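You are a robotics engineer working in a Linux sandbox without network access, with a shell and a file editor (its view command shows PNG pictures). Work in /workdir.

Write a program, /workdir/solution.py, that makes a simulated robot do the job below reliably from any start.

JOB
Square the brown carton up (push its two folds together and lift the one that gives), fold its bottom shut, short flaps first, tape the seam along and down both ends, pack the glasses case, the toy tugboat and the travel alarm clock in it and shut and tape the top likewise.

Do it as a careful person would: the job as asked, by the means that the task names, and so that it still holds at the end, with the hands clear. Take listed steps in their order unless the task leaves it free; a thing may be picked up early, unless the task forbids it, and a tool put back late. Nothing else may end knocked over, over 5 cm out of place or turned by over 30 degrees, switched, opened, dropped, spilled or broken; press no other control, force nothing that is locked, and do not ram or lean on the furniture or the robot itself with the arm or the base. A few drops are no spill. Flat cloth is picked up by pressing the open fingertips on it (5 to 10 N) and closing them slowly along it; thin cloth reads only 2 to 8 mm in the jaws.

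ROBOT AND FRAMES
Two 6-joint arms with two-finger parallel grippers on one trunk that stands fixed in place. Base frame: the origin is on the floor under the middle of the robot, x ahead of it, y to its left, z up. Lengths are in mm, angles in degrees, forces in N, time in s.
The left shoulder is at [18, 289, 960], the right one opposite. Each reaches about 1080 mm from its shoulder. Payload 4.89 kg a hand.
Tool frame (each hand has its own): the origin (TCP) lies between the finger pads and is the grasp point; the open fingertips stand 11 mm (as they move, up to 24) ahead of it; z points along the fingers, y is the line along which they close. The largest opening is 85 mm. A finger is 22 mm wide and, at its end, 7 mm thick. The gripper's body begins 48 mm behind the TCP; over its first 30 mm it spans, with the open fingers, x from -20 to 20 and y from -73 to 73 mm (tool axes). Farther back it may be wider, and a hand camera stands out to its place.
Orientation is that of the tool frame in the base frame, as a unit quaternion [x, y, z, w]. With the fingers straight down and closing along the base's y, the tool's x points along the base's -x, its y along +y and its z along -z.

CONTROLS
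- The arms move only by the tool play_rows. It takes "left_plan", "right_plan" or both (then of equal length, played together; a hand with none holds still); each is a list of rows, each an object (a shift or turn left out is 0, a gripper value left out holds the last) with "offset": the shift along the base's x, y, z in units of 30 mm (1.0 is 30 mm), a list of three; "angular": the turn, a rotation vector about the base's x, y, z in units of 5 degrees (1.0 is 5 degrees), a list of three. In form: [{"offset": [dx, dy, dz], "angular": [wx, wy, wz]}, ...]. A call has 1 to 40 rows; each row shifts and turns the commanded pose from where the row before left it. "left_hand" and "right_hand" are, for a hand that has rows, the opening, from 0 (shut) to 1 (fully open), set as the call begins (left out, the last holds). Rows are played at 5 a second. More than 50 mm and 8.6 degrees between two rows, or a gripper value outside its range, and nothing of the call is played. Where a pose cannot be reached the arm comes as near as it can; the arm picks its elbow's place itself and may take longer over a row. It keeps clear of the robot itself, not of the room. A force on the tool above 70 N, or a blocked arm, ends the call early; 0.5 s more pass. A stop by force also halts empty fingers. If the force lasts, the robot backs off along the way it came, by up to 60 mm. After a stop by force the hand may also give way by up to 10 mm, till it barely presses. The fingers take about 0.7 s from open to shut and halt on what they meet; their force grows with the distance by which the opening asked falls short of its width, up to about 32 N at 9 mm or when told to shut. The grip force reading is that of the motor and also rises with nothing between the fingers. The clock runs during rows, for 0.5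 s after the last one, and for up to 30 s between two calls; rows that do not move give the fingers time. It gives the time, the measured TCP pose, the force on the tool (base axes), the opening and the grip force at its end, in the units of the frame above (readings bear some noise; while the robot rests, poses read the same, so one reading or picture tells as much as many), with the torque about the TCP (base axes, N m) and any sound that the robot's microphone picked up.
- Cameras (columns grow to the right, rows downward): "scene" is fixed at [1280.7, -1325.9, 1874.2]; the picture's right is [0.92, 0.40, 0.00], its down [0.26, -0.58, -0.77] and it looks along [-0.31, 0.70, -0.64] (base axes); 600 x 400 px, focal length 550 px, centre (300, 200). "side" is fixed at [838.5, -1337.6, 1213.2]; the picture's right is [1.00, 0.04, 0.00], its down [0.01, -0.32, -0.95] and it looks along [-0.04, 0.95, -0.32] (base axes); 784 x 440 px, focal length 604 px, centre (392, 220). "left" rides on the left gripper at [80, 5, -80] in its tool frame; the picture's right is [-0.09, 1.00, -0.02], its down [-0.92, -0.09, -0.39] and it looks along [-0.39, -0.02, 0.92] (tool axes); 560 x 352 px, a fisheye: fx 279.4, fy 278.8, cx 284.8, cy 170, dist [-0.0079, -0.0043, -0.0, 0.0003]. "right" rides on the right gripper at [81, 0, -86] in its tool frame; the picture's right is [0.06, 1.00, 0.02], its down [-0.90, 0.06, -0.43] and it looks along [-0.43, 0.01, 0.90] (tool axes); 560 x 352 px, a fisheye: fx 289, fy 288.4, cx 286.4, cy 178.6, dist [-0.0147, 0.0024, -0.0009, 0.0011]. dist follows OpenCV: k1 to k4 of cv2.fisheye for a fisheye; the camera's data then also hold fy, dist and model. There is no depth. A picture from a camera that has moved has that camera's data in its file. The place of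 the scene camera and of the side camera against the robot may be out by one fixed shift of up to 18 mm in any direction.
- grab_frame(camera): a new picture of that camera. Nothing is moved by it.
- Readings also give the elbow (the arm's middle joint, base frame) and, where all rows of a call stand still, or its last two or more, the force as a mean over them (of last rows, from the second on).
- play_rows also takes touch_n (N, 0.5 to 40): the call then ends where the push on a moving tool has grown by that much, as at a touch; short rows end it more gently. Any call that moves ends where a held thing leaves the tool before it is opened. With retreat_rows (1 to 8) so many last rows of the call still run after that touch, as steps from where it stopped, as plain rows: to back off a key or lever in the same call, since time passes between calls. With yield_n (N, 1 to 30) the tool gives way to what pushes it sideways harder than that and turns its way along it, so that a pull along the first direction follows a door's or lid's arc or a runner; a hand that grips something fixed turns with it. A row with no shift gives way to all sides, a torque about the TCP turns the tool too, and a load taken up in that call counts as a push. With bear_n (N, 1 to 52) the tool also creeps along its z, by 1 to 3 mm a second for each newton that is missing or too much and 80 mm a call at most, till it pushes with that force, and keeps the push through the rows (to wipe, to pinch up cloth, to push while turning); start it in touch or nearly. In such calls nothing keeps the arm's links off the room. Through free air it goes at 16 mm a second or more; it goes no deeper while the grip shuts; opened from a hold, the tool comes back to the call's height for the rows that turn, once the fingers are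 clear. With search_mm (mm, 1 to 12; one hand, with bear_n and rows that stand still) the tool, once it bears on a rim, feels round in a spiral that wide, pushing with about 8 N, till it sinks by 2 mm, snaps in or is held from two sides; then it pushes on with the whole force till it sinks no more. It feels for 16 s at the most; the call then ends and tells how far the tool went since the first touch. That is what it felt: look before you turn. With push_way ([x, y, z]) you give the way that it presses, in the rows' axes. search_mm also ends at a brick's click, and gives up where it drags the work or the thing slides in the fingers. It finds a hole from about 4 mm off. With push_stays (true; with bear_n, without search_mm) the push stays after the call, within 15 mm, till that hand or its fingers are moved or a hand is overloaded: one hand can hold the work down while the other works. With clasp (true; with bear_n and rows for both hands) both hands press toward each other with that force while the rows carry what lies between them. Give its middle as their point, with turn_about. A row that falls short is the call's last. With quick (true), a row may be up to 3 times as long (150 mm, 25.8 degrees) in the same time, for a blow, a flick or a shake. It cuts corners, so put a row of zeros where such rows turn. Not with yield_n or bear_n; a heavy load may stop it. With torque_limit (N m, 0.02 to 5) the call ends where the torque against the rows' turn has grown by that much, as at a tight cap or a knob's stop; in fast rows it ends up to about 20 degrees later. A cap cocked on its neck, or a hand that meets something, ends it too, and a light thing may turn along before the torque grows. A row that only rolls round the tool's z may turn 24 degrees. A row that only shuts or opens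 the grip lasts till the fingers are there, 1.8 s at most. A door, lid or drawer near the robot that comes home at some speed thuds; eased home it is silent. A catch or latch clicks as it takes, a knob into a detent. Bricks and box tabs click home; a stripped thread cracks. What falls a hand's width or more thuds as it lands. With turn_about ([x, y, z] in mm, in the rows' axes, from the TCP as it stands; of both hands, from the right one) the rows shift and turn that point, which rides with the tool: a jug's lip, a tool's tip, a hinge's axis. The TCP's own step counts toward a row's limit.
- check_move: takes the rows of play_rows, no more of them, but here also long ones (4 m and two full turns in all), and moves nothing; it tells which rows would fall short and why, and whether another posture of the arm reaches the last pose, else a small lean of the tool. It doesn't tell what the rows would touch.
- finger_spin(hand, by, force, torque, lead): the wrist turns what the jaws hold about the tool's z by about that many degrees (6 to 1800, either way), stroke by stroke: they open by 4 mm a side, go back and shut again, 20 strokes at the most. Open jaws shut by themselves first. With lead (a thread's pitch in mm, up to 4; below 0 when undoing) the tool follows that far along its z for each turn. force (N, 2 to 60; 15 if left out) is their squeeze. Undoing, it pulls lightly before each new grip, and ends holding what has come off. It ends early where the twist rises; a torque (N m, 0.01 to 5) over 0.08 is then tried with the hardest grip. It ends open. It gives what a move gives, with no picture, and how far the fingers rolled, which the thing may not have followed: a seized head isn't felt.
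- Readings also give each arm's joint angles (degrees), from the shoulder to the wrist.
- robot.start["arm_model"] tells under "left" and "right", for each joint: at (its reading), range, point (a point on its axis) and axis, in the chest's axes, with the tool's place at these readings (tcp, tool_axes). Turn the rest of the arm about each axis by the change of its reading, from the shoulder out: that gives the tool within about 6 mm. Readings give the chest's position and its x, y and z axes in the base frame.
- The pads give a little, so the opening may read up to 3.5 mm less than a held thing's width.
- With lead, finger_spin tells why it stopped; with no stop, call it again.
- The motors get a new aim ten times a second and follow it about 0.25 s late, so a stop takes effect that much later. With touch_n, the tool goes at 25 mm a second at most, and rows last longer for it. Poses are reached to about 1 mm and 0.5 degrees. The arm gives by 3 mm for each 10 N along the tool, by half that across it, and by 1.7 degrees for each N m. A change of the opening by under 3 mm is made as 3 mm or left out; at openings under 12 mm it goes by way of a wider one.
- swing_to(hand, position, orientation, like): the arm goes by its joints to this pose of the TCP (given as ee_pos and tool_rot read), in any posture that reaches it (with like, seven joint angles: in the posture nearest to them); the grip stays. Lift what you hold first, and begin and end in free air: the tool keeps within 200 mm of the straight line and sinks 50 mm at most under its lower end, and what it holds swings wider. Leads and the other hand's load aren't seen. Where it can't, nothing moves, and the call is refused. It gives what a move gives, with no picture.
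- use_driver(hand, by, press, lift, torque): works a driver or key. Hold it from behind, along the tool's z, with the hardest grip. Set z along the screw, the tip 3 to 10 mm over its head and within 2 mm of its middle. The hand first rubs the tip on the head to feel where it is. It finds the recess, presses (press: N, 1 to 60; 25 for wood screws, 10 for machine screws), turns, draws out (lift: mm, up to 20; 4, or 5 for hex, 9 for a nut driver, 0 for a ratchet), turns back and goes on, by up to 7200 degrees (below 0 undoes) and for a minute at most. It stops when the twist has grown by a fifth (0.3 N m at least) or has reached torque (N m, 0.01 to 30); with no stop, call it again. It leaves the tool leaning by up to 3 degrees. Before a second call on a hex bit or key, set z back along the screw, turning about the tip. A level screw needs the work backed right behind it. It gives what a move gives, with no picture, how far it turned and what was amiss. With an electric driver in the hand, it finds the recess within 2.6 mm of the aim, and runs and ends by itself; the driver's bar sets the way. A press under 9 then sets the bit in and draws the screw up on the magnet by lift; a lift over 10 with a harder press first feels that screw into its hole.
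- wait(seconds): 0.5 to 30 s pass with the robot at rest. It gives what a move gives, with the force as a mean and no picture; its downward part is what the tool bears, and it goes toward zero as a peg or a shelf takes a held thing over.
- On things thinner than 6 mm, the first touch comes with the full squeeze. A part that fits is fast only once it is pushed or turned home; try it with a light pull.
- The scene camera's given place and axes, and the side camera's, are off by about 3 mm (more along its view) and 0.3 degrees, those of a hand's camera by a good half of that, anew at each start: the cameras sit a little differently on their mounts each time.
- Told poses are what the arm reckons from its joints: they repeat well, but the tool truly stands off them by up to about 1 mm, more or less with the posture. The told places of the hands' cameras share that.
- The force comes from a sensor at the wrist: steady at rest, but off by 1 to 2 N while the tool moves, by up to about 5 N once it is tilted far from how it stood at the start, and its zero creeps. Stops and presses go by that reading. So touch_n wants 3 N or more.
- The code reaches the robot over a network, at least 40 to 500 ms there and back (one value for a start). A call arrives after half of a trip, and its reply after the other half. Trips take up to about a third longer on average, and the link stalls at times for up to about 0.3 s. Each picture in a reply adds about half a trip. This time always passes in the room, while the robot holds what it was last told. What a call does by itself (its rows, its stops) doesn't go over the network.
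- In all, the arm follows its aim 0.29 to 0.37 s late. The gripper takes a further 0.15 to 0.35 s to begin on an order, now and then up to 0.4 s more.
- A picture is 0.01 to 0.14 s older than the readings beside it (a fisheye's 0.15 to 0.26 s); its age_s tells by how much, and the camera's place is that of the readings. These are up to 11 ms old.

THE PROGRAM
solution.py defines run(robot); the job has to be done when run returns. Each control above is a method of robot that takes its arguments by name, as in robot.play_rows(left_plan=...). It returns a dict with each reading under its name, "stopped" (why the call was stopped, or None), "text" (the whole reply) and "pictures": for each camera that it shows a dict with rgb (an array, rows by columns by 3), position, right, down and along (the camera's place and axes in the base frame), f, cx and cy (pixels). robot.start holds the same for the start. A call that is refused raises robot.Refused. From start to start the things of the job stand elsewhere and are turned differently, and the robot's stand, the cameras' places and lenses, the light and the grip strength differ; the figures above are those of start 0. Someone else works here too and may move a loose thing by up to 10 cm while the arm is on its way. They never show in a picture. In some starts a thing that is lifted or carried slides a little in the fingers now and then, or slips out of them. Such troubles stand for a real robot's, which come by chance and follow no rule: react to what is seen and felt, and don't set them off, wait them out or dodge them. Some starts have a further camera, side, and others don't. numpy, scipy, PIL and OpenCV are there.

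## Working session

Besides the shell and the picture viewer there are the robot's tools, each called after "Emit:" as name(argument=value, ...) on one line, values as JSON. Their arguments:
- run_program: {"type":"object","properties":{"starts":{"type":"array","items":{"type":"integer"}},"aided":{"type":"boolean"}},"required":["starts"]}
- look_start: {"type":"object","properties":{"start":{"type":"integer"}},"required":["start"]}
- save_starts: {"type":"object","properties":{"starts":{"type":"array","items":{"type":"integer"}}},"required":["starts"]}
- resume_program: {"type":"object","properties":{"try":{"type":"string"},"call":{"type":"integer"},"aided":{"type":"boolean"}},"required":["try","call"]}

Start 0 reads:
time: 0.0
left_ee_pos: [546.9, 123.1, 969.6]
left_tool_rot: [-0.001, 1.0, 0.0, 0.0]
left_contact_force: [0.0, 0.0, 0.0]
left_moment: [0.0, 0.0, 0.0]
left_opening: 85.2
left_gripper_force: 0.0
left_joint angles: [17.8, 13.3, 0.0, 101.2, 114.5, 90.0, 17.8]
left_elbow: [150.9, 384.0, 1373.9]
right_ee_pos: [587.0, -320.7, 1014.2]
right_tool_rot: [0.0, 1.0, 0.0, 0.0]
right_contact_force: [0.0, 0.0, 0.0]
right_moment: [0.0, 0.0, 0.0]
right_opening: 85.2
right_gripper_force: 0.0
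right_joint angles: [-3.8, 6.5, 0.0, 102.3, 108.8, 90.0, -3.8]
right_elbow: [109.0, -416.0, 1381.9]
chest position: [0.1, 0.1, 959.9]
chest axes: [[1.0, 0.0003, 0.0], [-0.0003, 1.0, 0.0], [0.0, 0.0, 1.0]]
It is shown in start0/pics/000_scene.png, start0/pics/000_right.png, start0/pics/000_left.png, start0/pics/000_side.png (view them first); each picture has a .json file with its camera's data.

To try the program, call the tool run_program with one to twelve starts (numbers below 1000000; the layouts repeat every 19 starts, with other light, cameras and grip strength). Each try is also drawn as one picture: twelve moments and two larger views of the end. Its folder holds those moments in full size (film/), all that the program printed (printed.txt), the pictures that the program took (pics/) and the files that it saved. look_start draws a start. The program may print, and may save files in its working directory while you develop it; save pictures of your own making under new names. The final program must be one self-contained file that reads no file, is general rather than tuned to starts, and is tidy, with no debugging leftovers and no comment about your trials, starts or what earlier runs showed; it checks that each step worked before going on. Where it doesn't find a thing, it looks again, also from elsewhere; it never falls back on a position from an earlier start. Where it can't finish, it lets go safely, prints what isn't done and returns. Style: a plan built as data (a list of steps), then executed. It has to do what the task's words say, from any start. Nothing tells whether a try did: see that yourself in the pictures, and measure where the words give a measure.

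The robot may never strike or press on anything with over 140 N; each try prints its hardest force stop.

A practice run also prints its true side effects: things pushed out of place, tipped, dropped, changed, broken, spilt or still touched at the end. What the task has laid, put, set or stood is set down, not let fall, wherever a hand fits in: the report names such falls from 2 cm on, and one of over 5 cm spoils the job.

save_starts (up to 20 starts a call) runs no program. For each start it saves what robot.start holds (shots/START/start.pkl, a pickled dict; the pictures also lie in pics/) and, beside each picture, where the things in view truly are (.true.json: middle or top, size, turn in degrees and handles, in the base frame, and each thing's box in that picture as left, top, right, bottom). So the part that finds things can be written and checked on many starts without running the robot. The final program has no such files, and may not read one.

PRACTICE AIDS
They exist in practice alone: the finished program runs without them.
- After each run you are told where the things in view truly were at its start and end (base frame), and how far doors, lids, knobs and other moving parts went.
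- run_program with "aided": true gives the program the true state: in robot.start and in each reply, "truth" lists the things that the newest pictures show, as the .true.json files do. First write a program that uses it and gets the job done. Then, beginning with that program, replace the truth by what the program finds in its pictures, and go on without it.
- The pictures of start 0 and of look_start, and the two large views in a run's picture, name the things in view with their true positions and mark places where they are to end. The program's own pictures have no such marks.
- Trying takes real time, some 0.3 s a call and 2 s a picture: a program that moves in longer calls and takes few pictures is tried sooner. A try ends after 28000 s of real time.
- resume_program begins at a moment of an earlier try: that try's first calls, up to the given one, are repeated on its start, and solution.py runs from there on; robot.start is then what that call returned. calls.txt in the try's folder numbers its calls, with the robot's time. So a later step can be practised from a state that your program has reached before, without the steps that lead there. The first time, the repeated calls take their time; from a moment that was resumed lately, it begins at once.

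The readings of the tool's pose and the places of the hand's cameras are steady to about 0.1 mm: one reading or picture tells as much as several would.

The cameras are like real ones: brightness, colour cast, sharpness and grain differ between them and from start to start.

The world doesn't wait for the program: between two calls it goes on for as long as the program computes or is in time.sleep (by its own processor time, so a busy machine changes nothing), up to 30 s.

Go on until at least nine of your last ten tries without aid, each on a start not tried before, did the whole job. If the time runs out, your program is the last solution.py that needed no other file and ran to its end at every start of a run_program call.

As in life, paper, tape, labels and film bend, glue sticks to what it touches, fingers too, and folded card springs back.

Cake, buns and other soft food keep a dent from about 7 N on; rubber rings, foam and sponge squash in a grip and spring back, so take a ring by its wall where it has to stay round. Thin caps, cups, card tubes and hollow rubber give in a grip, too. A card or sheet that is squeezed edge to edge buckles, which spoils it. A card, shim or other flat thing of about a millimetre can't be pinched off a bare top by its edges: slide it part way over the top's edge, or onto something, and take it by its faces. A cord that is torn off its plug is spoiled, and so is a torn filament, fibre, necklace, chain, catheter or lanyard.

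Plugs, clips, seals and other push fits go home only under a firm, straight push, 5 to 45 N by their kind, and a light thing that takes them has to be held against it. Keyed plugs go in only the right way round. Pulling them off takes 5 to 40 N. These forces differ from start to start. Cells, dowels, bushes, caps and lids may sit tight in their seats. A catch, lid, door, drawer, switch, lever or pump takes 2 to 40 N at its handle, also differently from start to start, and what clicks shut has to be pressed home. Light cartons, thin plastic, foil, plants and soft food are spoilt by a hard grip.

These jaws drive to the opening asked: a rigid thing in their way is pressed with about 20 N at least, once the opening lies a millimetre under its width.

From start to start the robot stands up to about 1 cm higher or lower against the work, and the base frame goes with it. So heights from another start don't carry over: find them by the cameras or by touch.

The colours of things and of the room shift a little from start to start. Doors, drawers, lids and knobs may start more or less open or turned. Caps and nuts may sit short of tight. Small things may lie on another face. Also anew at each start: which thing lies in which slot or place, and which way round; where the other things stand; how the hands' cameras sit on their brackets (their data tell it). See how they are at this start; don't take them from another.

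```bash
cd /workdir; ls -laR . | head -50; cat start0/pics/*.json; nproc; free -g; python3 -V
```

```text
.:
total 16
drwxr-xr-x  4 agent agent 4096 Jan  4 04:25 .
drwxr-xr-x 22 root  root  4096 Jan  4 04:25 ..
drwxr-xr-x  2 agent agent 4096 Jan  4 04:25 pics
drwxr-xr-x  3 agent agent 4096 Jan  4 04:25 start0

./pics:
total 8
drwxr-xr-x 2 agent agent 4096 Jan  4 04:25 .
drwxr-xr-x 4 agent agent 4096 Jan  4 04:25 ..

./start0:
total 12
drwxr-xr-x 3 agent agent 4096 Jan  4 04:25 .
drwxr-xr-x 4 agent agent 4096 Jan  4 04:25 ..
drwxr-xr-x 2 agent agent 4096 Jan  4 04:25 pics

./start0/pics:
total 1360
drwxr-xr-x 2 agent agent   4096 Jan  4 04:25 .
drwxr-xr-x 3 agent agent   4096 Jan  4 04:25 ..
-rw-r--r-- 1 agent agent    270 Jan  1  1970 000_left.json
-rw-r--r-- 1 agent agent 239840 Jan  1  1970 000_left.png
-rw-r--r-- 1 agent agent    274 Jan  1  1970 000_right.json
-rw-r--r-- 1 agent agent 315696 Jan  1  1970 000_right.png
-rw-r--r-- 1 agent agent    197 Jan  1  1970 000_scene.json
-rw-r--r-- 1 agent agent 329175 Jan  1  1970 000_scene.png
-rw-r--r-- 1 agent agent    196 Jan  1  1970 000_side.json
-rw-r--r-- 1 agent agent 474669 Jan  1  1970 000_side.png
{"position": [467.1, 127.1, 1049.6], "right": [0.0833, 0.9964, 0.0198], "down": [0.9153, -0.0843, 0.3938], "along": [0.394, -0.0147, -0.919], "f": 279.4, "cx": 284.8, "cy": 170.0, "fy": 278.8, "dist": [-0.0079, -0.0043, -0.0, 0.0003], "model": "fisheye", "age_s": 0.205}{"position": [507.1, -320.6, 1100.7], "right": [-0.0582, 0.998, -0.0215], "down": [0.9018, 0.0618, 0.4278], "along": [0.4283, 0.0055, -0.9036], "f": 289.0, "cx": 286.4, "cy": 178.6, "fy": 288.4, "dist": [-0.0147, 0.0024, -0.0009, 0.0011], "model": "fisheye", "age_s": 0.249}{"position": [1280.7, -1325.9, 1874.2], "right": [0.9151, 0.4033, 0.0], "down": [0.2576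, -0.5846, -0.7693], "along": [-0.3103, 0.704, -0.6388], "f": 549.5, "cx": 300.0, "cy": 200.0, "age_s": 0.098}{"position": [838.5, -1337.6, 1213.2], "right": [0.9992, 0.0401, 0.0], "down": [0.0127, -0.3169, -0.9484], "along": [-0.038, 0.9476, -0.3171], "f": 604.4, "cx": 392.0, "cy": 220.0, "age_s": 0.093}2
               total        used        free      shared  buff/cache   available
Mem:               3           0           3           0           0           3
Swap:              0           0           0
Python 3.13.15
```

View /workdir/start0/pics/000_scene.png

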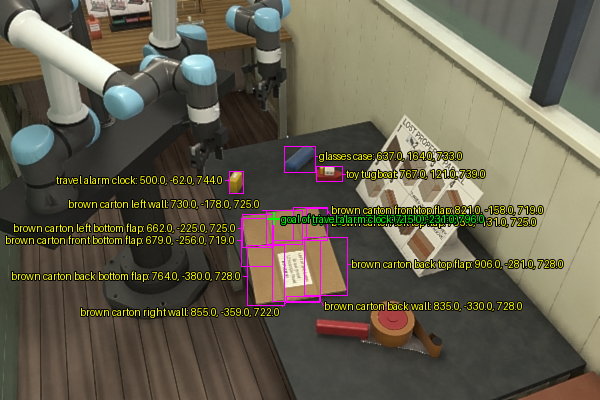

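View /workdir/start0/pics/000_side.png

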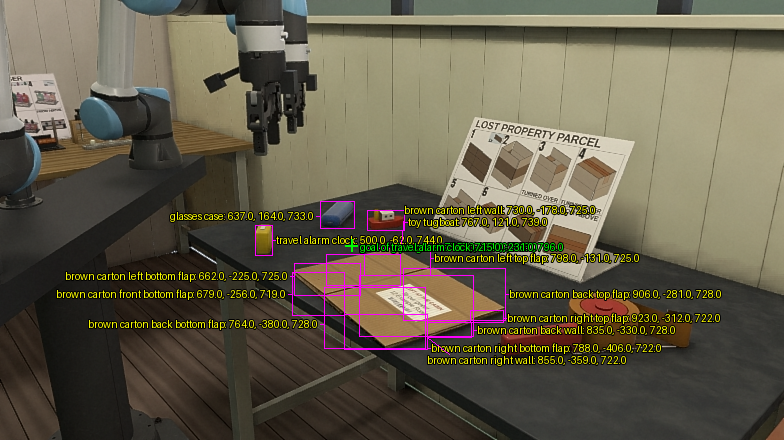

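View /workdir/start0/pics/000_left.png

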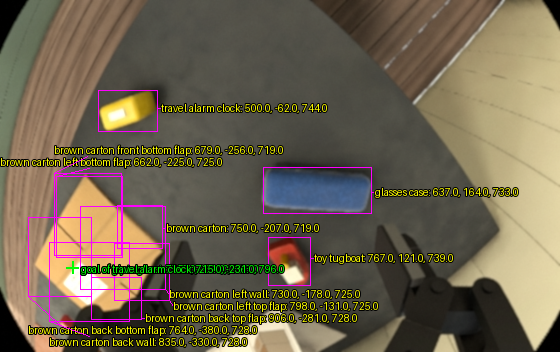

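View /workdir/start0/pics/000_right.png

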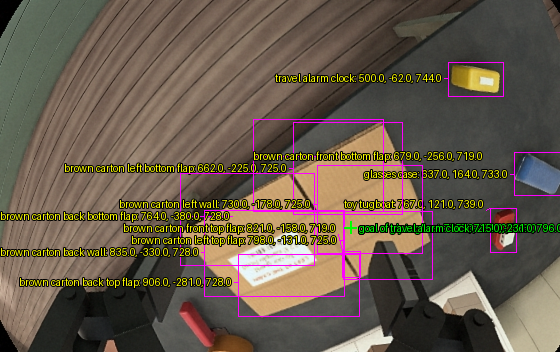

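Emit:
save_starts(starts=[0,1,2,3,4,5,6,7,8,9,10,11,12,13,14,15,16,17,18])

```text
shots/0: start.pkl, pics/000_scene.true.json, pics/000_right.true.json, pics/000_left.true.json, pics/000_side.true.json
shots/1: start.pkl, pics/000_scene.true.json, pics/000_right.true.json, pics/000_left.true.json, pics/000_side.true.json
shots/2: start.pkl, pics/000_scene.true.json, pics/000_right.true.json, pics/000_left.true.json, pics/000_side.true.json
shots/3: start.pkl, pics/000_scene.true.json, pics/000_right.true.json, pics/000_left.true.json, pics/000_side.true.json
shots/4: start.pkl, pics/000_scene.true.json, pics/000_right.true.json, pics/000_left.true.json, pics/000_side.true.json
shots/5: start.pkl, pics/000_scene.true.json, pics/000_right.true.json, pics/000_left.true.json, pics/000_side.true.json
shots/6: start.pkl, pics/000_scene.true.json, pics/000_right.true.json, pics/000_left.true.json, pics/000_side.true.json
shots/7: start.pkl, pics/000_scene.true.json, pics/000_right.true.json, pics/000_left.true.json, pics/000_side.true.json
shots/8: start.pkl, pics/000_scene.true.json, pics/000_right.true.json, pics/000_left.true.json, pics/000_side.true.json
shots/9: start.pkl, pics/000_scene.true.json, pics/000_right.true.json, pics/000_left.true.json, pics/000_side.true.json
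shots/10: start.pkl, pics/000_scene.true.json, pics/000_right.true.json, pics/000_left.true.json, pics/000_side.true.json
shots/11: start.pkl, pics/000_scene.true.json, pics/000_right.true.json, pics/000_left.true.json, pics/000_side.true.json
shots/12: start.pkl, pics/000_scene.true.json, pics/000_right.true.json, pics/000_left.true.json, pics/000_side.true.json
shots/13: start.pkl, pics/000_scene.true.json, pics/000_right.true.json, pics/000_left.true.json, pics/000_side.true.json
shots/14: start.pkl, pics/000_scene.true.json, pics/000_right.true.json, pics/000_left.true.json, pics/000_side.true.json
shots/15: start.pkl, pics/000_scene.true.json, pics/000_right.true.json, pics/000_left.true.json, pics/000_side.true.json
shots/16: start.pkl, pics/000_scene.true.json, pics/000_right.true.json, pics/000_left.true.json, pics/000_side.true.json
shots/17: start.pkl, pics/000_scene.true.json, pics/000_right.true.json, pics/000_left.true.json, pics/000_side.true.json
shots/18: start.pkl, pics/000_scene.true.json, pics/000_right.true.json, pics/000_left.true.json, pics/000_side.true.json
```

```bash
cd /workdir; ls -R shots/0; cat shots/0/pics/000_scene.true.json; python3 -c "
import pickle
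d=pickle.load(open('shots/0/start.pkl','rb'))
for k,v in d.items():
    if k!='pictures': print(k,repr(v))
for k,v in d['pictures'].items():
    print(k,{a:(b if a!='rgb' else b.shape) for a,b in v.items()})
"; pip list 2>/dev/null
```

```text
shots/0:
pics
start.pkl

shots/0/pics:
000_left.json
000_left.png
000_left.true.json
000_right.json
000_right.png
000_right.true.json
000_scene.json
000_scene.png
000_scene.true.json
000_side.json
000_side.png
000_side.true.json
{"time_s": 0.0, "things": [{"name": "brown carton", "centre": [750.0, -207.0, 719.0], "size": [220.0, 96.0, 4.0], "yaw": -55.0, "tilt": 0, "foot_top_z": [717.0, 721.0]}, {"name": "glasses case", "centre": [637.0, 164.0, 733.0], "size": [140.0, 52.0, 32.0], "yaw": 80.0, "tilt": 0, "foot_top_z": [717.0, 749.0], "box": [284, 146, 315, 172]}, {"name": "brown carton inside", "top": [715.0, -231.0, 796.0], "size": [208.0, 138.0], "yaw": -55.0}, {"name": "toy tugboat", "centre": [767.0, 121.0, 739.0], "size": [92.0, 42.0, 44.0], "yaw": 20.0, "tilt": 0, "foot_top_z": [717.0, 761.0], "box": [316, 166, 342, 181]}, {"name": "travel alarm clock", "centre": [500.0, -62.0, 744.0], "size": [56.0, 30.0, 54.0], "yaw": -84.0, "tilt": 0, "foot_top_z": [717.0, 771.0], "box": [229, 171, 243, 193]}, {"name": "brown carton left bottom flap", "centre": [662.0, -225.0, 725.0], "handles": [[651.0, -262.0, 726.0]], "moves": "turns", "axis": [0.57, -0.82, 0.03], "pivot": [694.0, -203.0, 725.0], "now": 0.0, "shut_open": [90.0, 0.0], "box": [242, 214, 273, 247]}, {"name": "brown carton front bottom flap", "centre": [679.0, -256.0, 719.0], "handles": [[634.0, -244.0, 719.0]], "moves": "turns", "axis": [-0.57, 0.82, 0.0], "pivot": [710.0, -235.0, 719.0], "now": 0.0, "shut_open": [90.0, 0.0], "box": [241, 218, 272, 266]}, {"name": "brown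 carton back bottom flap", "centre": [764.0, -380.0, 728.0], "handles": [[760.0, -426.0, 728.0]], "moves": "turns", "axis": [0.57, -0.82, 0.0], "pivot": [796.0, -358.0, 728.0], "now": 0.0, "shut_open": [90.0, 0.0], "box": [247, 245, 284, 305]}, {"name": "brown carton left wall", "centre": [730.0, -178.0, 725.0], "moves": "turns", "axis": [-0.82, -0.57, 0.0], "pivot": [773.0, -240.0, 726.0], "now": 2.0, "shut_open": [90.0, 0.0], "box": [266, 210, 302, 244]}, {"name": "brown carton right bottom flap", "centre": [788.0, -406.0, 722.0], "handles": [[749.0, -403.0, 721.0]], "moves": "turns", "axis": [-0.57, 0.82, -0.03], "pivot": [819.0, -384.0, 722.0], "now": -0.0, "shut_open": [90.0, 0.0]}, {"name": "brown carton back wall", "centre": [835.0, -330.0, 728.0], "moves": "turns", "axis": [-0.82, -0.57, 0.0], "pivot": [898.0, -421.0, 726.0], "now": 178.0, "shut_open": [90.0, 0.0], "box": [272, 240, 320, 301]}, {"name": "brown carton right wall", "centre": [855.0, -359.0, 722.0], "moves": "turns", "axis": [-0.82, -0.57, 0.0], "pivot": [813.0, -298.0, 721.0], "now": 2.0, "shut_open": [90.0, 0.0], "box": [286, 296, 319, 302]}, {"name": "brown carton left top flap", "centre": [798.0, -131.0, 725.0], "handles": [[822.0, -114.0, 725.0]], "moves": "turns", "axis": [-0.57, 0.82, -0.03], "pivot": [767.0, -153.0, 725.0], "now": 0.0, "shut_open": [90.0, 0.0], "box": [293, 207, 327, 240]}, {"name": "brown carton front top flap", "centre": [821.0, -158.0, 719.0], "handles": [[846.0, -141.0, 719.0]], "moves": "turns", "axis": [0.57, -0.82, 0.0], "pivot": [790.0, -180.0, 719.0], "now": 0.0, "shut_open": [90.0, 0.0], "box": [306, 208, 327, 240]}, {"name": "brown carton back top flap", "centre": [906.0, -281.0, 728.0], "handles": [[931.0, -264.0, 728.0]], "moves": "turns", "axis": [-0.57, 0.82,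 0.0], "pivot": [875.0, -303.0, 728.0], "now": 0.0, "shut_open": [90.0, 0.0], "box": [304, 237, 347, 295]}, {"name": "brown carton right top flap", "centre": [923.0, -312.0, 722.0], "handles": [[948.0, -296.0, 722.0]], "moves": "turns", "axis": [0.57, -0.82, 0.03], "pivot": [892.0, -334.0, 722.0], "now": -0.0, "shut_open": [90.0, 0.0]}]}stopped None
text 'time: 0.0\nleft_ee_pos: [546.9, 123.1, 969.6]\nleft_tool_rot: [-0.001, 1.0, 0.0, 0.0]\nleft_contact_force: [0.0, 0.0, 0.0]\nleft_moment: [0.0, 0.0, 0.0]\nleft_opening: 85.2\nleft_gripper_force: 0.0\nleft_joint angles: [17.8, 13.3, 0.0, 101.2, 114.5, 90.0, 17.8]\nleft_elbow: [150.9, 384.0, 1373.9]\nright_ee_pos: [587.0, -320.7, 1014.2]\nright_tool_rot: [0.0, 1.0, 0.0, 0.0]\nright_contact_force: [0.0, 0.0, 0.0]\nright_moment: [0.0, 0.0, 0.0]\nright_opening: 85.2\nright_gripper_force: 0.0\nright_joint angles: [-3.8, 6.5, 0.0, 102.3, 108.8, 90.0, -3.8]\nright_elbow: [109.0, -416.0, 1381.9]\nchest position: [0.1, 0.1, 959.9]\nchest axes: [[1.0, 0.0003, 0.0], [-0.0003, 1.0, 0.0], [0.0, 0.0, 1.0]]'
time 0.0
left_ee_pos [546.9, 123.1, 969.6]
left_tool_rot [-0.001, 1.0, 0.0, 0.0]
left_contact_force [0.0, 0.0, 0.0]
left_moment [0.0, 0.0, 0.0]
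left_opening 85.2
left_gripper_force 0.0
left_joint angles [17.8, 13.3, 0.0, 101.2, 114.5, 90.0, 17.8]
left_elbow [150.9, 384.0, 1373.9]
right_ee_pos [587.0, -320.7, 1014.2]
right_tool_rot [0.0, 1.0, 0.0, 0.0]
right_contact_force [0.0, 0.0, 0.0]
right_moment [0.0, 0.0, 0.0]
right_opening 85.2
right_gripper_force 0.0
right_joint angles [-3.8, 6.5, 0.0, 102.3, 108.8, 90.0, -3.8]
right_elbow [109.0, -416.0, 1381.9]
chest position [0.1, 0.1, 959.9]
chest axes [[1.0, 0.0003, 0.0], [-0.0003, 1.0, 0.0], [0.0, 0.0, 1.0]]
arm_model {'left': {'at': [17.78, 13.25, 0.0, 101.18, 114.45, 89.97, 17.84], 'range': [[-170.0, 170.0], [-95.0, 112.0], [0.0, 0.0], [2.0, 164.0], [-66.0, 273.0], [-170.0, 170.0], [-175.0, 175.0]], 'point': [[60.0, 420.0, 0.0], [17.9, 288.6, 0.0], [17.9, 288.6, 0.0], [150.6, 383.6, 413.7], [490.5, 274.6, 251.5], [451.7, 153.7, 251.5], [546.9, 123.1, 151.6]], 'axis': [[0.0, 0.0, -1.0], [0.3054, 0.9522, 0.0], [0.0, 0.0, 0.0], [0.3054, 0.9522, 0.0], [-0.3054, -0.9522, 0.0], [0.9522, -0.3054, 0.0003], [-0.0002, 0.0006, 1.0]], 'slides': [False, False, False, False, False, False, False], 'tcp': [546.9, 123.0, 9.5], 'tool_axes': [[-1.0, -0.0011, -0.0002], [-0.0011, 1.0, -0.0006], [0.0002, -0.0006, -1.0]]}, 'right': {'at': [-3.79, 6.5, 0.0, 102.26, 108.77, 90.02, -3.8], 'range': [[-170.0, 170.0], [-95.0, 112.0], [0.0, 0.0], [2.0, 164.0], [-66.0, 273.0], [-170.0, 170.0], [-175.0, 175.0]], 'point': [[60.0, -420.0, 0.0], [69.1, -282.3, 0.0], [69.1, -282.3, 0.0], [108.5, -416.2, 422.3], [478.8, -440.7, 296.2], [487.2, -314.0, 296.2], [587.0, -320.6, 196.3]], 'axis': [[0.0, 0.0, 1.0], [0.066, 0.9978, 0.0], [0.0, 0.0, 0.0], [0.066, 0.9978, 0.0], [-0.066, -0.9978, 0.0], [-0.9978, 0.066, -0.0002], [0.0002, -0.0003, -1.0]], 'slides': [False, False, False, False, False, False, False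], 'tcp': [587.1, -320.7, 54.2], 'tool_axes': [[-1.0, -0.0002, -0.0002], [-0.0002, 1.0, -0.0003], [0.0002, -0.0003, -1.0]]}}
scene {'position': array([ 1280.7, -1325.9,  1874.2]), 'right': array([0.9151, 0.4033, 0.    ]), 'down': array([ 0.2576, -0.5846, -0.7693]), 'along': array([-0.3103,  0.704 , -0.6388]), 'f': 549.5, 'cx': 300.0, 'cy': 200.0, 'age_s': 0.098, 'rgb': (400, 600, 3)}
right {'position': array([ 507.1, -320.6, 1100.7]), 'right': array([-0.0582,  0.998 , -0.0215]), 'down': array([0.9018, 0.0618, 0.4278]), 'along': array([ 0.4283,  0.0055, -0.9036]), 'f': 289.0, 'cx': 286.4, 'cy': 178.6, 'fy': 288.4, 'dist': array([-0.0147,  0.0024, -0.0009,  0.0011]), 'model': 'fisheye', 'age_s': 0.249, 'rgb': (352, 560, 3)}
left {'position': array([ 467.1,  127.1, 1049.6]), 'right': array([0.0833, 0.9964, 0.0198]), 'down': array([ 0.9153, -0.0843,  0.3938]), 'along': array([ 0.394 , -0.0147, -0.919 ]), 'f': 279.4, 'cx': 284.8, 'cy': 170.0, 'fy': 278.8, 'dist': array([-0.0079, -0.0043, -0.    ,  0.0003]), 'model': 'fisheye', 'age_s': 0.205, 'rgb': (352, 560, 3)}
side {'position': array([  838.5, -1337.6,  1213.2]), 'right': array([0.9992, 0.0401, 0.    ]), 'down': array([ 0.0127, -0.3169, -0.9484]), 'along': array([-0.038 ,  0.9476, -0.3171]), 'f': 604.4, 'cx': 392.0, 'cy': 220.0, 'age_s': 0.093, 'rgb': (440, 784, 3)}
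```

```bash
cd /workdir; mkdir -p tmp; cat > mont.py <<'E'
import sys,cv2,numpy as np
def mont(files,cols,out,scale=1.0,labels=None):
    ims=[cv2.imread(f) if isinstance(f,str) else f for f in files]
    ims=[cv2.resize(i,None,fx=scale,fy=scale,interpolation=cv2.INTER_CUBIC if scale>1 else cv2.INTER_AREA) for i in ims]
    h=max(i.shape[0] for i in ims);w=max(i.shape[1] for i in ims)
    rows=(len(ims)+cols-1)//cols
    M=np.zeros((rows*h,cols*w,3),np.uint8)
    for k,i in enumerate(ims):
        r,c=divmod(k,cols);M[r*h:r*h+i.shape[0],c*w:c*w+i.shape[1]]=i
        t=labels[k] if labels else (files[k][-22:] if isinstance(files[k],str) else str(k))
        cv2.putText(M,t,(c*w+3,r*h+14),0,0.45,(0,255,255),1)
    cv2.imwrite(out,M)
if __name__=='__main__':
    mont(sys.argv[4:],int(sys.argv[2]),sys.argv[1],float(sys.argv[3]))
E
python3 -c "
import pickle,cv2,json,glob
from mont import mont
ims=[]
for s in range(19):
    d=pickle.load(open(f'shots/{s}/start.pkl','rb'))
    ims.append(d['pictures']['scene']['rgb'][:,:,::-1].copy())
    T={}
    for f in glob.glob(f'shots/{s}/pics/*.true.json'):
        for t in json.load(open(f))['things']: T[t['name']]=t
    print(s,list(d['pictures']),d['left_ee_pos'],d['right_ee_pos'],d['pictures']['scene']['position'])
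    for n,t in T.items():
        if 'flap' in n or 'wall' in n: continue
        print('    ',n,t.get('centre',t.get('top')),t.get('size'),t.get('yaw'),t.get('tilt'),t.get('foot_top_z'))
mont(ims[:9],3,'tmp/a.png',1.0)
mont(ims[9:],4,'tmp/b.png',0.8)
"
```

```text
0 ['scene', 'right', 'left', 'side'] [546.9, 123.1, 969.6] [587.0, -320.7, 1014.2] [ 1280.7 -1325.9  1874.2]
     brown carton [750.0, -207.0, 719.0] [220.0, 96.0, 4.0] -55.0 0 [717.0, 721.0]
     glasses case [637.0, 164.0, 733.0] [140.0, 52.0, 32.0] 80.0 0 [717.0, 749.0]
     brown carton inside [715.0, -231.0, 796.0] [208.0, 138.0] -55.0 None None
     toy tugboat [767.0, 121.0, 739.0] [92.0, 42.0, 44.0] 20.0 0 [717.0, 761.0]
     travel alarm clock [500.0, -62.0, 744.0] [56.0, 30.0, 54.0] -84.0 0 [717.0, 771.0]
1 ['scene', 'right', 'left', 'side'] [641.1, 87.7, 1014.7] [533.9, -314.1, 989.1] [ 740.6 -679.1 1565. ]
     brown carton [782.0, -193.0, 716.0] [220.0, 96.0, 4.0] -75.0 0 [715.0, 718.0]
     glasses case [774.0, 12.0, 731.0] [140.0, 52.0, 32.0] -25.0 0 [715.0, 747.0]
     brown carton inside [741.0, -204.0, 793.0] [208.0, 138.0] -75.0 None None
     toy tugboat [642.0, -58.0, 737.0] [92.0, 42.0, 44.0] -11.0 0 [715.0, 759.0]
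     travel alarm clock [547.0, -171.0, 742.0] [56.0, 30.0, 54.0] 148.0 0 [715.0, 769.0]
2 ['scene', 'right', 'left', 'side'] [646.6, 15.7, 969.7] [481.1, -386.8, 1015.3] [1053.7 -785.  1455.7]
     brown carton [727.0, -274.0, 718.0] [220.0, 96.0, 4.0] -43.0 0 [716.0, 720.0]
     glasses case [604.0, 59.0, 732.0] [140.0, 52.0, 32.0] -69.0 0 [716.0, 748.0]
     brown carton inside [699.0, -305.0, 795.0] [208.0, 138.0] -43.0 None None
     toy tugboat [489.0, -136.0, 738.0] [92.0, 42.0, 44.0] -24.0 0 [716.0, 760.0]
     travel alarm clock [775.0, -44.0, 743.0] [56.0, 30.0, 54.0] -7.0 0 [716.0, 770.0]
3 ['scene', 'right', 'left', 'side'] [558.5, 46.9, 1038.7] [519.3, -424.5, 1001.7] [ 133.6 -102.3 1532.6]
     brown carton [846.0, -347.0, 715.0] [220.0, 96.0, 4.0] -61.0 0 [713.0, 716.0]
     glasses case [855.0, -114.0, 729.0] [140.0, 52.0, 32.0] 55.0 0 [713.0, 745.0]
     brown carton inside [809.0, -367.0, 791.0] [208.0, 138.0] -61.0 None None
     toy tugboat [682.0, -221.0, 735.0] [92.0, 42.0, 44.0] 66.0 0 [713.0, 757.0]
     travel alarm clock [609.0, -111.0, 740.0] [56.0, 30.0, 54.0] -102.0 0 [713.0, 767.0]
4 ['scene', 'right', 'left', 'side'] [686.5, 326.5, 1023.8] [648.6, -272.8, 1021.2] [ 138.8 -130.3 1552.2]
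     brown carton [577.0, -6.0, 718.0] [220.0, 96.0, 4.0] -94.0 0 [716.0, 719.0]
     glasses case [895.0, 138.0, 732.0] [140.0, 52.0, 32.0] -50.0 0 [716.0, 748.0]
     brown carton inside [535.0, -3.0, 794.0] [208.0, 138.0] -94.0 None None
     toy tugboat [861.0, 45.0, 738.0] [92.0, 42.0, 44.0] 64.0 0 [716.0, 760.0]
     travel alarm clock [800.0, 132.0, 743.0] [56.0, 30.0, 54.0] -133.0 0 [716.0, 770.0]
     leaflet [807.0, -292.0, 848.0] [420.0, 193.0, 265.0] -126.0 0 [716.0, 981.0]
     red tape gun [358.0, -361.0, 745.0] [307.0, 125.0, 58.0] -52.0 0 [716.0, 774.0]
5 ['scene', 'right', 'left', 'side'] [618.9, 56.2, 969.8] [438.3, -458.8, 1039.5] [1116.3 -863.4 1426.4]
     brown carton [765.0, -326.0, 722.0] [220.0, 96.0, 4.0] -45.0 0 [720.0, 724.0]
     glasses case [689.0, 46.0, 736.0] [140.0, 52.0, 32.0] 155.0 0 [720.0, 752.0]
     brown carton inside [735.0, -356.0, 799.0] [208.0, 138.0] -45.0 None None
     toy tugboat [511.0, -53.0, 742.0] [92.0, 42.0, 44.0] 53.0 0 [720.0, 764.0]
     travel alarm clock [576.0, -163.0, 747.0] [56.0, 30.0, 54.0] 131.0 0 [720.0, 774.0]
6 ['scene', 'right', 'left', 'side'] [551.4, 99.2, 956.2] [480.1, -383.5, 1004.4] [ 809.3 -801.  1460.6]
     brown carton [768.0, -248.0, 712.0] [220.0, 96.0, 4.0] -34.0 0 [710.0, 714.0]
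     glasses case [659.0, 38.0, 726.0] [140.0, 52.0, 32.0] 44.0 0 [710.0, 742.0]
     brown carton inside [745.0, -283.0, 789.0] [208.0, 138.0] -34.0 None None
     toy tugboat [703.0, -63.0, 732.0] [92.0, 42.0, 44.0] 179.0 0 [710.0, 754.0]
     travel alarm clock [539.0, -96.0, 737.0] [56.0, 30.0, 54.0] -84.0 0 [710.0, 764.0]
7 ['scene', 'right', 'left', 'side'] [554.6, 80.1, 1008.1] [664.6, -405.3, 957.0] [1211.4 -716.9 1445.7]
     brown carton [849.0, -256.0, 719.0] [220.0, 96.0, 4.0] -50.0 0 [717.0, 720.0]
     glasses case [608.0, 9.0, 733.0] [140.0, 52.0, 32.0] -156.0 0 [717.0, 749.0]
     brown carton inside [817.0, -283.0, 795.0] [208.0, 138.0] -50.0 None None
     toy tugboat [803.0, -33.0, 739.0] [92.0, 42.0, 44.0] -137.0 0 [717.0, 761.0]
     travel alarm clock [674.0, -100.0, 744.0] [56.0, 30.0, 54.0] 56.0 0 [717.0, 771.0]
8 ['scene', 'right', 'left', 'side'] [646.8, 9.6, 957.1] [564.6, -531.7, 965.9] [ 837.7 -989.6 1448.7]
     brown carton [840.0, -325.0, 718.0] [220.0, 96.0, 4.0] -56.0 0 [717.0, 720.0]
     glasses case [692.0, -242.0, 733.0] [140.0, 52.0, 32.0] -129.0 0 [717.0, 749.0]
     brown carton inside [805.0, -349.0, 795.0] [208.0, 138.0] -56.0 None None
     toy tugboat [720.0, -53.0, 739.0] [92.0, 42.0, 44.0] 131.0 0 [717.0, 761.0]
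     travel alarm clock [843.0, -151.0, 744.0] [56.0, 30.0, 54.0] 12.0 0 [717.0, 771.0]
9 ['scene', 'right', 'left', 'side'] [592.9, 184.7, 1029.3] [601.7, -473.5, 971.8] [ 877.1 -927.4 1342.4]
     brown carton [725.0, -188.0, 713.0] [220.0, 96.0, 4.0] -17.0 0 [711.0, 715.0]
     glasses case [758.0, 83.0, 727.0] [140.0, 52.0, 32.0] -45.0 0 [711.0, 743.0]
     brown carton inside [712.0, -228.0, 790.0] [208.0, 138.0] -17.0 None None
     toy tugboat [643.0, 39.0, 733.0] [92.0, 42.0, 44.0] 132.0 0 [711.0, 755.0]
     travel alarm clock [588.0, -27.0, 738.0] [56.0, 30.0, 54.0] 1.0 0 [711.0, 765.0]
10 ['scene', 'right', 'left', 'side'] [542.5, 141.0, 975.4] [495.6, -442.4, 1016.4] [ 1016.5 -1054.   1772.3]
     brown carton [806.0, -244.0, 719.0] [220.0, 96.0, 4.0] -24.0 0 [718.0, 721.0]
     glasses case [734.0, 91.0, 734.0] [140.0, 52.0, 32.0] 164.0 0 [718.0, 750.0]
     brown carton inside [789.0, -283.0, 796.0] [208.0, 138.0] -24.0 None None
     toy tugboat [560.0, -31.0, 740.0] [92.0, 42.0, 44.0] -27.0 0 [718.0, 762.0]
     travel alarm clock [640.0, -160.0, 745.0] [56.0, 30.0, 54.0] 4.0 0 [718.0, 772.0]
11 ['scene', 'right', 'left', 'side'] [539.8, 292.0, 990.8] [595.8, -189.0, 1001.4] [ -28.5 -113.3 1300. ]
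     brown carton [698.0, 188.0, 721.0] [220.0, 96.0, 4.0] -12.0 0 [719.0, 723.0]
     glasses case [437.0, -26.0, 735.0] [140.0, 52.0, 32.0] -9.0 0 [719.0, 751.0]
     brown carton inside [689.0, 147.0, 798.0] [208.0, 138.0] -12.0 None None
     toy tugboat [475.0, 148.0, 741.0] [92.0, 42.0, 44.0] 106.0 0 [719.0, 763.0]
     travel alarm clock [593.0, -22.0, 746.0] [56.0, 30.0, 54.0] 133.0 0 [719.0, 773.0]
     leaflet [785.0, 484.0, 852.0] [420.0, 193.0, 265.0] -3.0 0 [719.0, 985.0]
12 ['scene', 'right', 'left', 'side'] [560.4, 15.3, 1066.4] [503.8, -410.1, 1066.4] [ 715.  -831.1 1613.5]
     brown carton [790.0, -383.0, 720.0] [220.0, 96.0, 4.0] -73.0 0 [718.0, 721.0]
     glasses case [725.0, -138.0, 734.0] [140.0, 52.0, 32.0] 63.0 0 [718.0, 750.0]
     brown carton inside [750.0, -396.0, 796.0] [208.0, 138.0] -73.0 None None
     toy tugboat [748.0, 46.0, 740.0] [92.0, 42.0, 44.0] -45.0 0 [718.0, 762.0]
     travel alarm clock [617.0, -247.0, 745.0] [56.0, 30.0, 54.0] 178.0 0 [718.0, 772.0]
13 ['scene', 'right', 'left', 'side'] [530.8, 179.6, 1059.8] [720.4, -332.9, 985.3] [ 794.8  897.  1616.7]
     brown carton [509.0, -57.0, 713.0] [220.0, 96.0, 4.0] -140.0 0 [712.0, 715.0]
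     glasses case [855.0, 132.0, 728.0] [140.0, 52.0, 32.0] -32.0 0 [712.0, 744.0]
     brown carton inside [482.0, -25.0, 790.0] [208.0, 138.0] -140.0 None None
     toy tugboat [699.0, 25.0, 734.0] [92.0, 42.0, 44.0] 158.0 0 [712.0, 756.0]
     travel alarm clock [763.0, -65.0, 739.0] [56.0, 30.0, 54.0] -102.0 0 [712.0, 766.0]
     leaflet [800.0, -356.0, 844.0] [420.0, 193.0, 265.0] -137.0 0 [712.0, 977.0]
14 ['scene', 'right', 'left', 'side'] [559.1, -31.5, 1052.0] [444.0, -454.0, 983.4] [ 1185.9 -1086.6  1764.3]
     brown carton [808.0, -401.0, 720.0] [220.0, 96.0, 4.0] -27.0 0 [718.0, 722.0]
     glasses case [745.0, -108.0, 734.0] [140.0, 52.0, 32.0] 168.0 0 [718.0, 750.0]
     brown carton inside [789.0, -439.0, 797.0] [208.0, 138.0] -27.0 None None
     toy tugboat [597.0, -177.0, 740.0] [92.0, 42.0, 44.0] 80.0 0 [718.0, 762.0]
     travel alarm clock [499.0, -120.0, 745.0] [56.0, 30.0, 54.0] 47.0 0 [718.0, 772.0]
15 ['scene', 'right', 'left', 'side'] [624.7, 297.6, 985.4] [649.9, -153.3, 999.5] [1483.1 -131.2 1821.9]
     brown carton [883.0, 82.0, 731.0] [220.0, 96.0, 4.0] 119.0 0 [729.0, 733.0]
     glasses case [603.0, 250.0, 745.0] [140.0, 52.0, 32.0] -145.0 0 [729.0, 761.0]
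     brown carton inside [919.0, 102.0, 808.0] [208.0, 138.0] 119.0 None None
     toy tugboat [703.0, -50.0, 751.0] [92.0, 42.0, 44.0] 24.0 0 [729.0, 773.0]
     travel alarm clock [614.0, 59.0, 756.0] [56.0, 30.0, 54.0] -160.0 0 [729.0, 783.0]
     leaflet [878.0, 473.0, 862.0] [420.0, 193.0, 265.0] 1.0 0 [729.0, 995.0]
16 ['scene', 'right', 'left', 'side'] [539.3, 153.0, 1064.3] [692.8, -414.5, 984.5] [1182.4 -710.  1495.6]
     brown carton [850.0, -231.0, 720.0] [220.0, 96.0, 4.0] -50.0 0 [718.0, 722.0]
     glasses case [557.0, -55.0, 734.0] [140.0, 52.0, 32.0] -6.0 0 [718.0, 750.0]
     brown carton inside [818.0, -258.0, 797.0] [208.0, 138.0] -50.0 None None
     toy tugboat [716.0, 57.0, 740.0] [92.0, 42.0, 44.0] 29.0 0 [718.0, 762.0]
     travel alarm clock [824.0, -58.0, 745.0] [56.0, 30.0, 54.0] -33.0 0 [718.0, 772.0]
17 ['scene', 'right', 'left', 'side'] [709.3, 218.4, 967.9] [571.7, -381.1, 1036.0] [ 159.1  145.6 1429. ]
     brown carton [760.0, -193.0, 720.0] [220.0, 96.0, 4.0] -21.0 0 [718.0, 722.0]
     glasses case [803.0, 134.0, 734.0] [140.0, 52.0, 32.0] 161.0 0 [718.0, 750.0]
     brown carton inside [745.0, -233.0, 797.0] [208.0, 138.0] -21.0 None None
     toy tugboat [617.0, 19.0, 740.0] [92.0, 42.0, 44.0] -103.0 0 [718.0, 762.0]
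     travel alarm clock [561.0, -97.0, 745.0] [56.0, 30.0, 54.0] 88.0 0 [718.0, 772.0]
18 ['scene', 'right', 'left', 'side'] [653.1, 230.1, 1054.5] [495.9, -333.4, 992.1] [ 906.6 -584.6 1592.4]
     brown carton [791.0, -154.0, 723.0] [220.0, 96.0, 4.0] 52.0 0 [721.0, 724.0]
     glasses case [620.0, -51.0, 737.0] [140.0, 52.0, 32.0] 33.0 0 [721.0, 753.0]
     brown carton inside [824.0, -180.0, 799.0] [208.0, 138.0] 52.0 None None
     toy tugboat [654.0, 72.0, 743.0] [92.0, 42.0, 44.0] -126.0 0 [721.0, 765.0]
     travel alarm clock [557.0, -4.0, 748.0] [56.0, 30.0, 54.0] 92.0 0 [721.0, 775.0]
```

View /workdir/tmp/a.png

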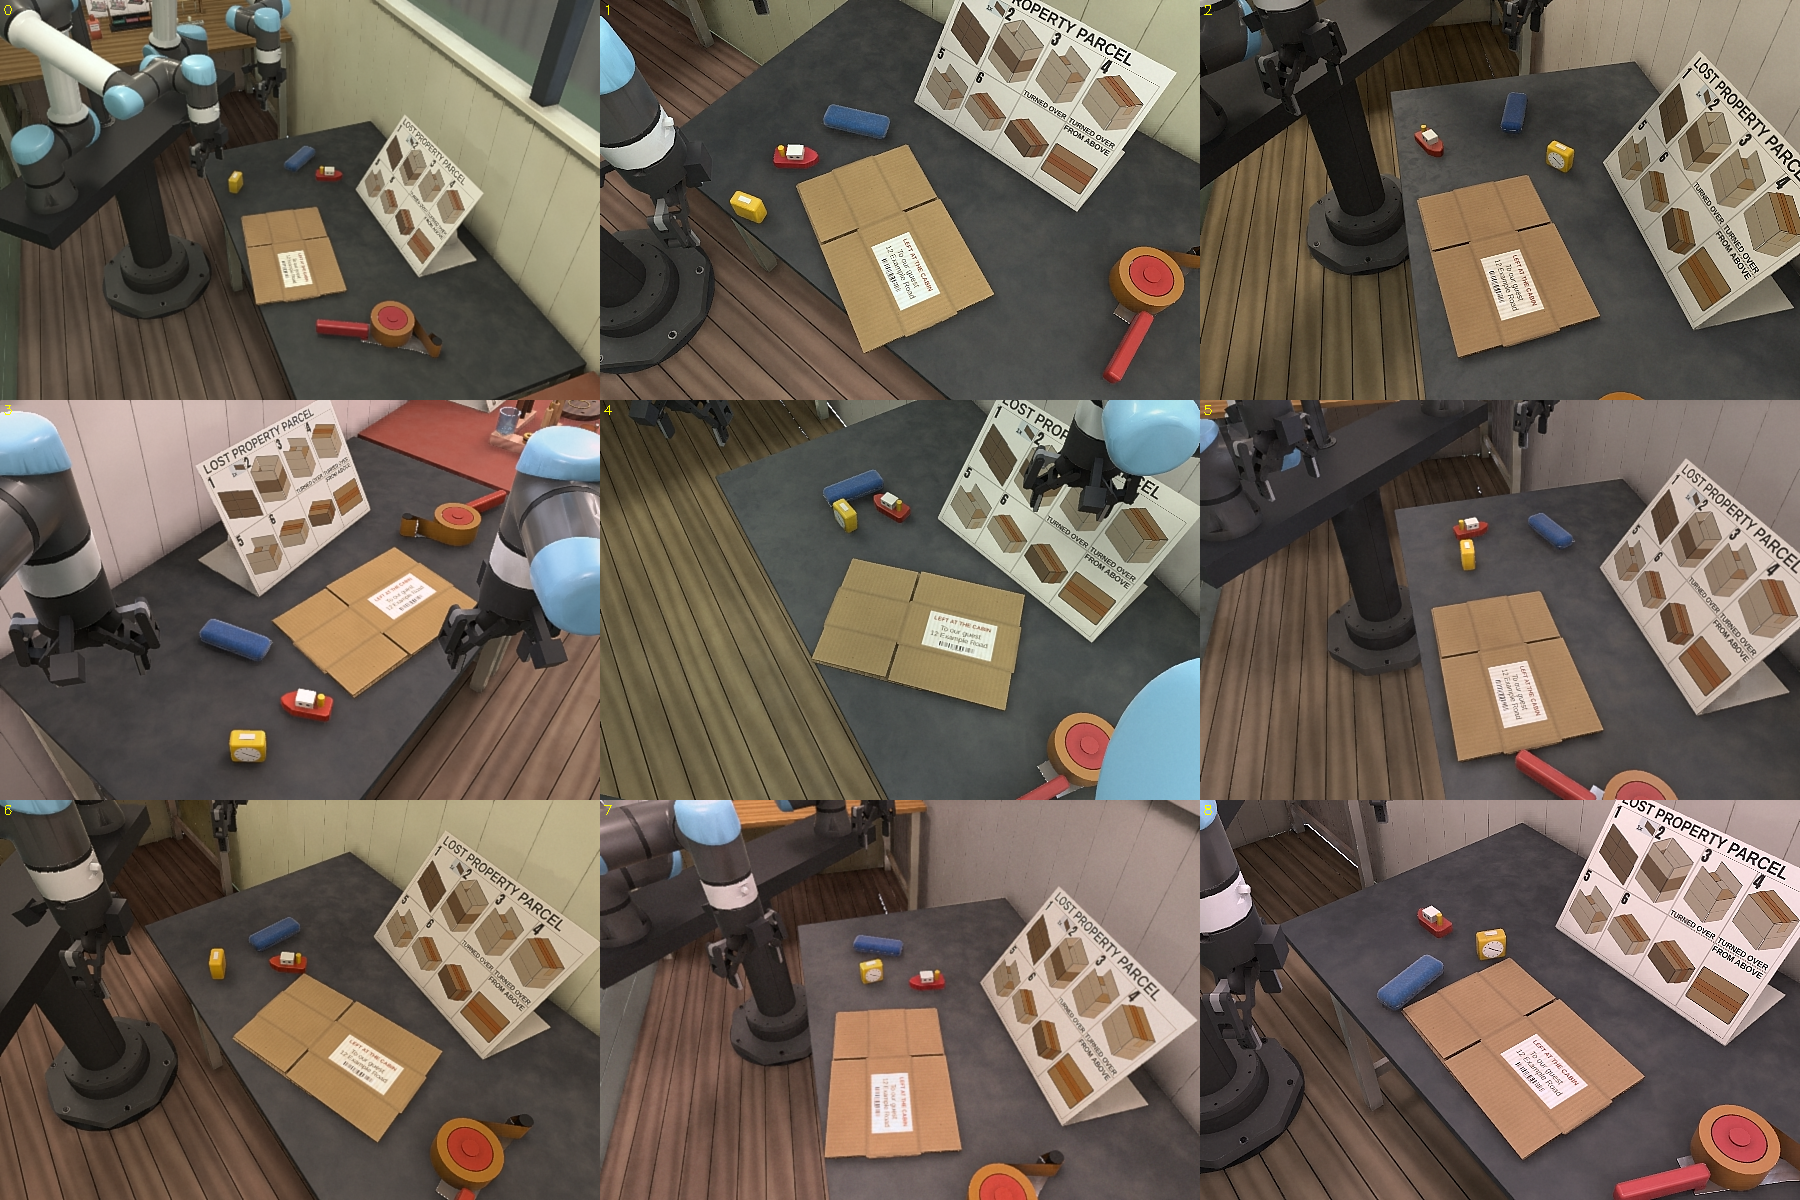

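View /workdir/tmp/b.png

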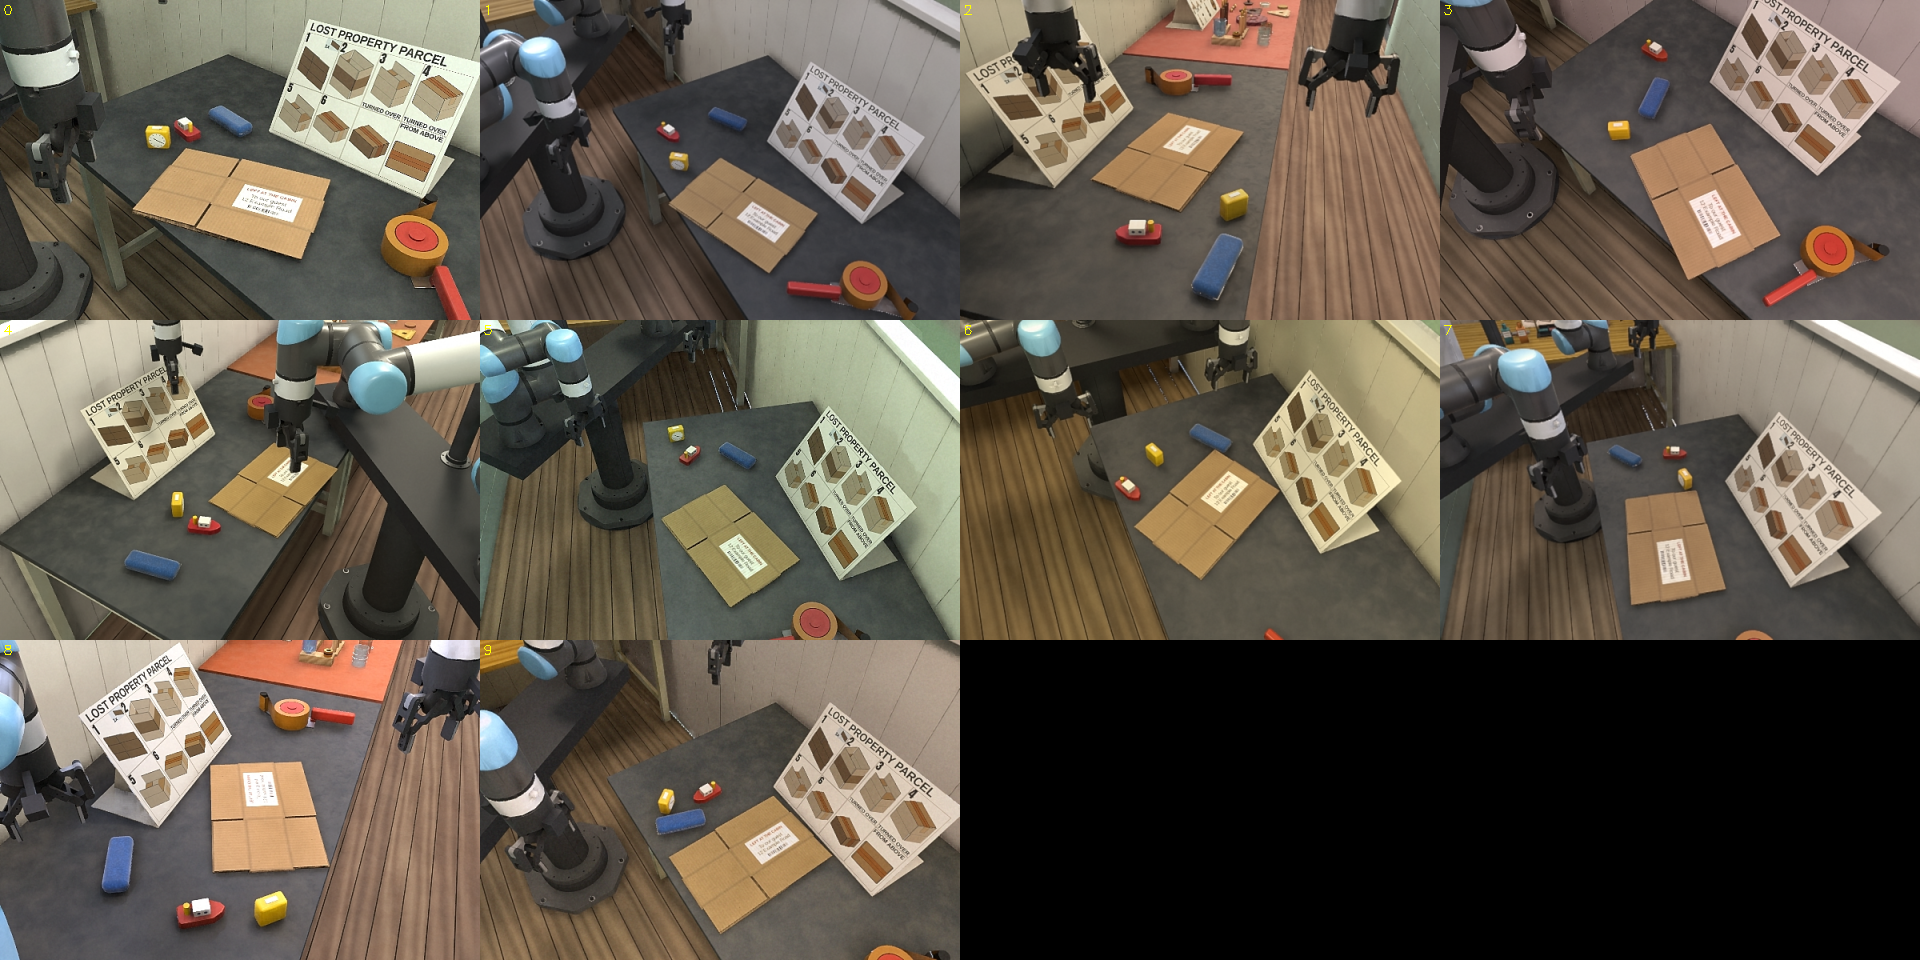

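```bash
cd /workdir; python3 -c "
import pickle,cv2,json,glob
from mont import mont
ims=[]
for s in range(19):
    d=pickle.load(open(f'shots/{s}/start.pkl','rb'))
    ims.append(d['pictures']['side']['rgb'][:,:,::-1].copy())
mont(ims[:12],3,'tmp/a.png',0.8)
d=pickle.load(open(f'shots/9/start.pkl','rb'))
im=d['pictures']['scene']['rgb'][:,:,::-1]
cv2.imwrite('tmp/b.png',cv2.resize(im[10:260,330:600],None,fx=4,fy=4,interpolation=cv2.INTER_CUBIC))
"; cat shots/4/pics/*.true.json | tr '{' '\n' | grep -i -E "tape|leaf" 
```

```text
"name": "leaflet", "centre": [807.0, -292.0, 848.0], "size": [420.0, 193.0, 265.0], "yaw": -126.0, "tilt": 0, "foot_top_z": [716.0, 981.0], "box": [-41, 45, 88, 364]}, 
"name": "red tape gun", "centre": [358.0, -361.0, 745.0], "size": [307.0, 125.0, 58.0], "yaw": -52.0, "tilt": 0, "foot_top_z": [716.0, 774.0], "handles": [[286.0, -297.0, 745.0]]}, 
"name": "leaflet", "centre": [807.0, -292.0, 848.0], "size": [420.0, 193.0, 265.0], "yaw": -126.0, "tilt": 0, "foot_top_z": [716.0, 981.0], "box": [54, 77, 418, 388]}, 
"name": "red tape gun", "centre": [358.0, -361.0, 745.0], "size": [307.0, 125.0, 58.0], "yaw": -52.0, "tilt": 0, "foot_top_z": [716.0, 774.0], "handles": [[286.0, -297.0, 745.0]], "box": [121, -152, 377, -19]}, 
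"name": "leaflet", "centre": [807.0, -292.0, 848.0], "size": [420.0, 193.0, 265.0], "yaw": -126.0, "tilt": 0, "foot_top_z": [716.0, 981.0], "box": [338, 0, 600, 243]}, 
"name": "red tape gun", "centre": [358.0, -361.0, 745.0], "size": [307.0, 125.0, 58.0], "yaw": -52.0, "tilt": 0, "foot_top_z": [716.0, 774.0], "handles": [[286.0, -297.0, 745.0]], "box": [417, 313, 516, 400]}, 
"name": "leaflet", "centre": [807.0, -292.0, 848.0], "size": [420.0, 193.0, 265.0], "yaw": -126.0, "tilt": 0, "foot_top_z": [716.0, 981.0], "box": [422, 138, 580, 266]}, 
"name": "red tape gun", "centre": [358.0, -361.0, 745.0], "size": [307.0, 125.0, 58.0], "yaw": -52.0, "tilt": 0, "foot_top_z": [716.0, 774.0], "handles": [[286.0, -297.0, 745.0]]}, 
```

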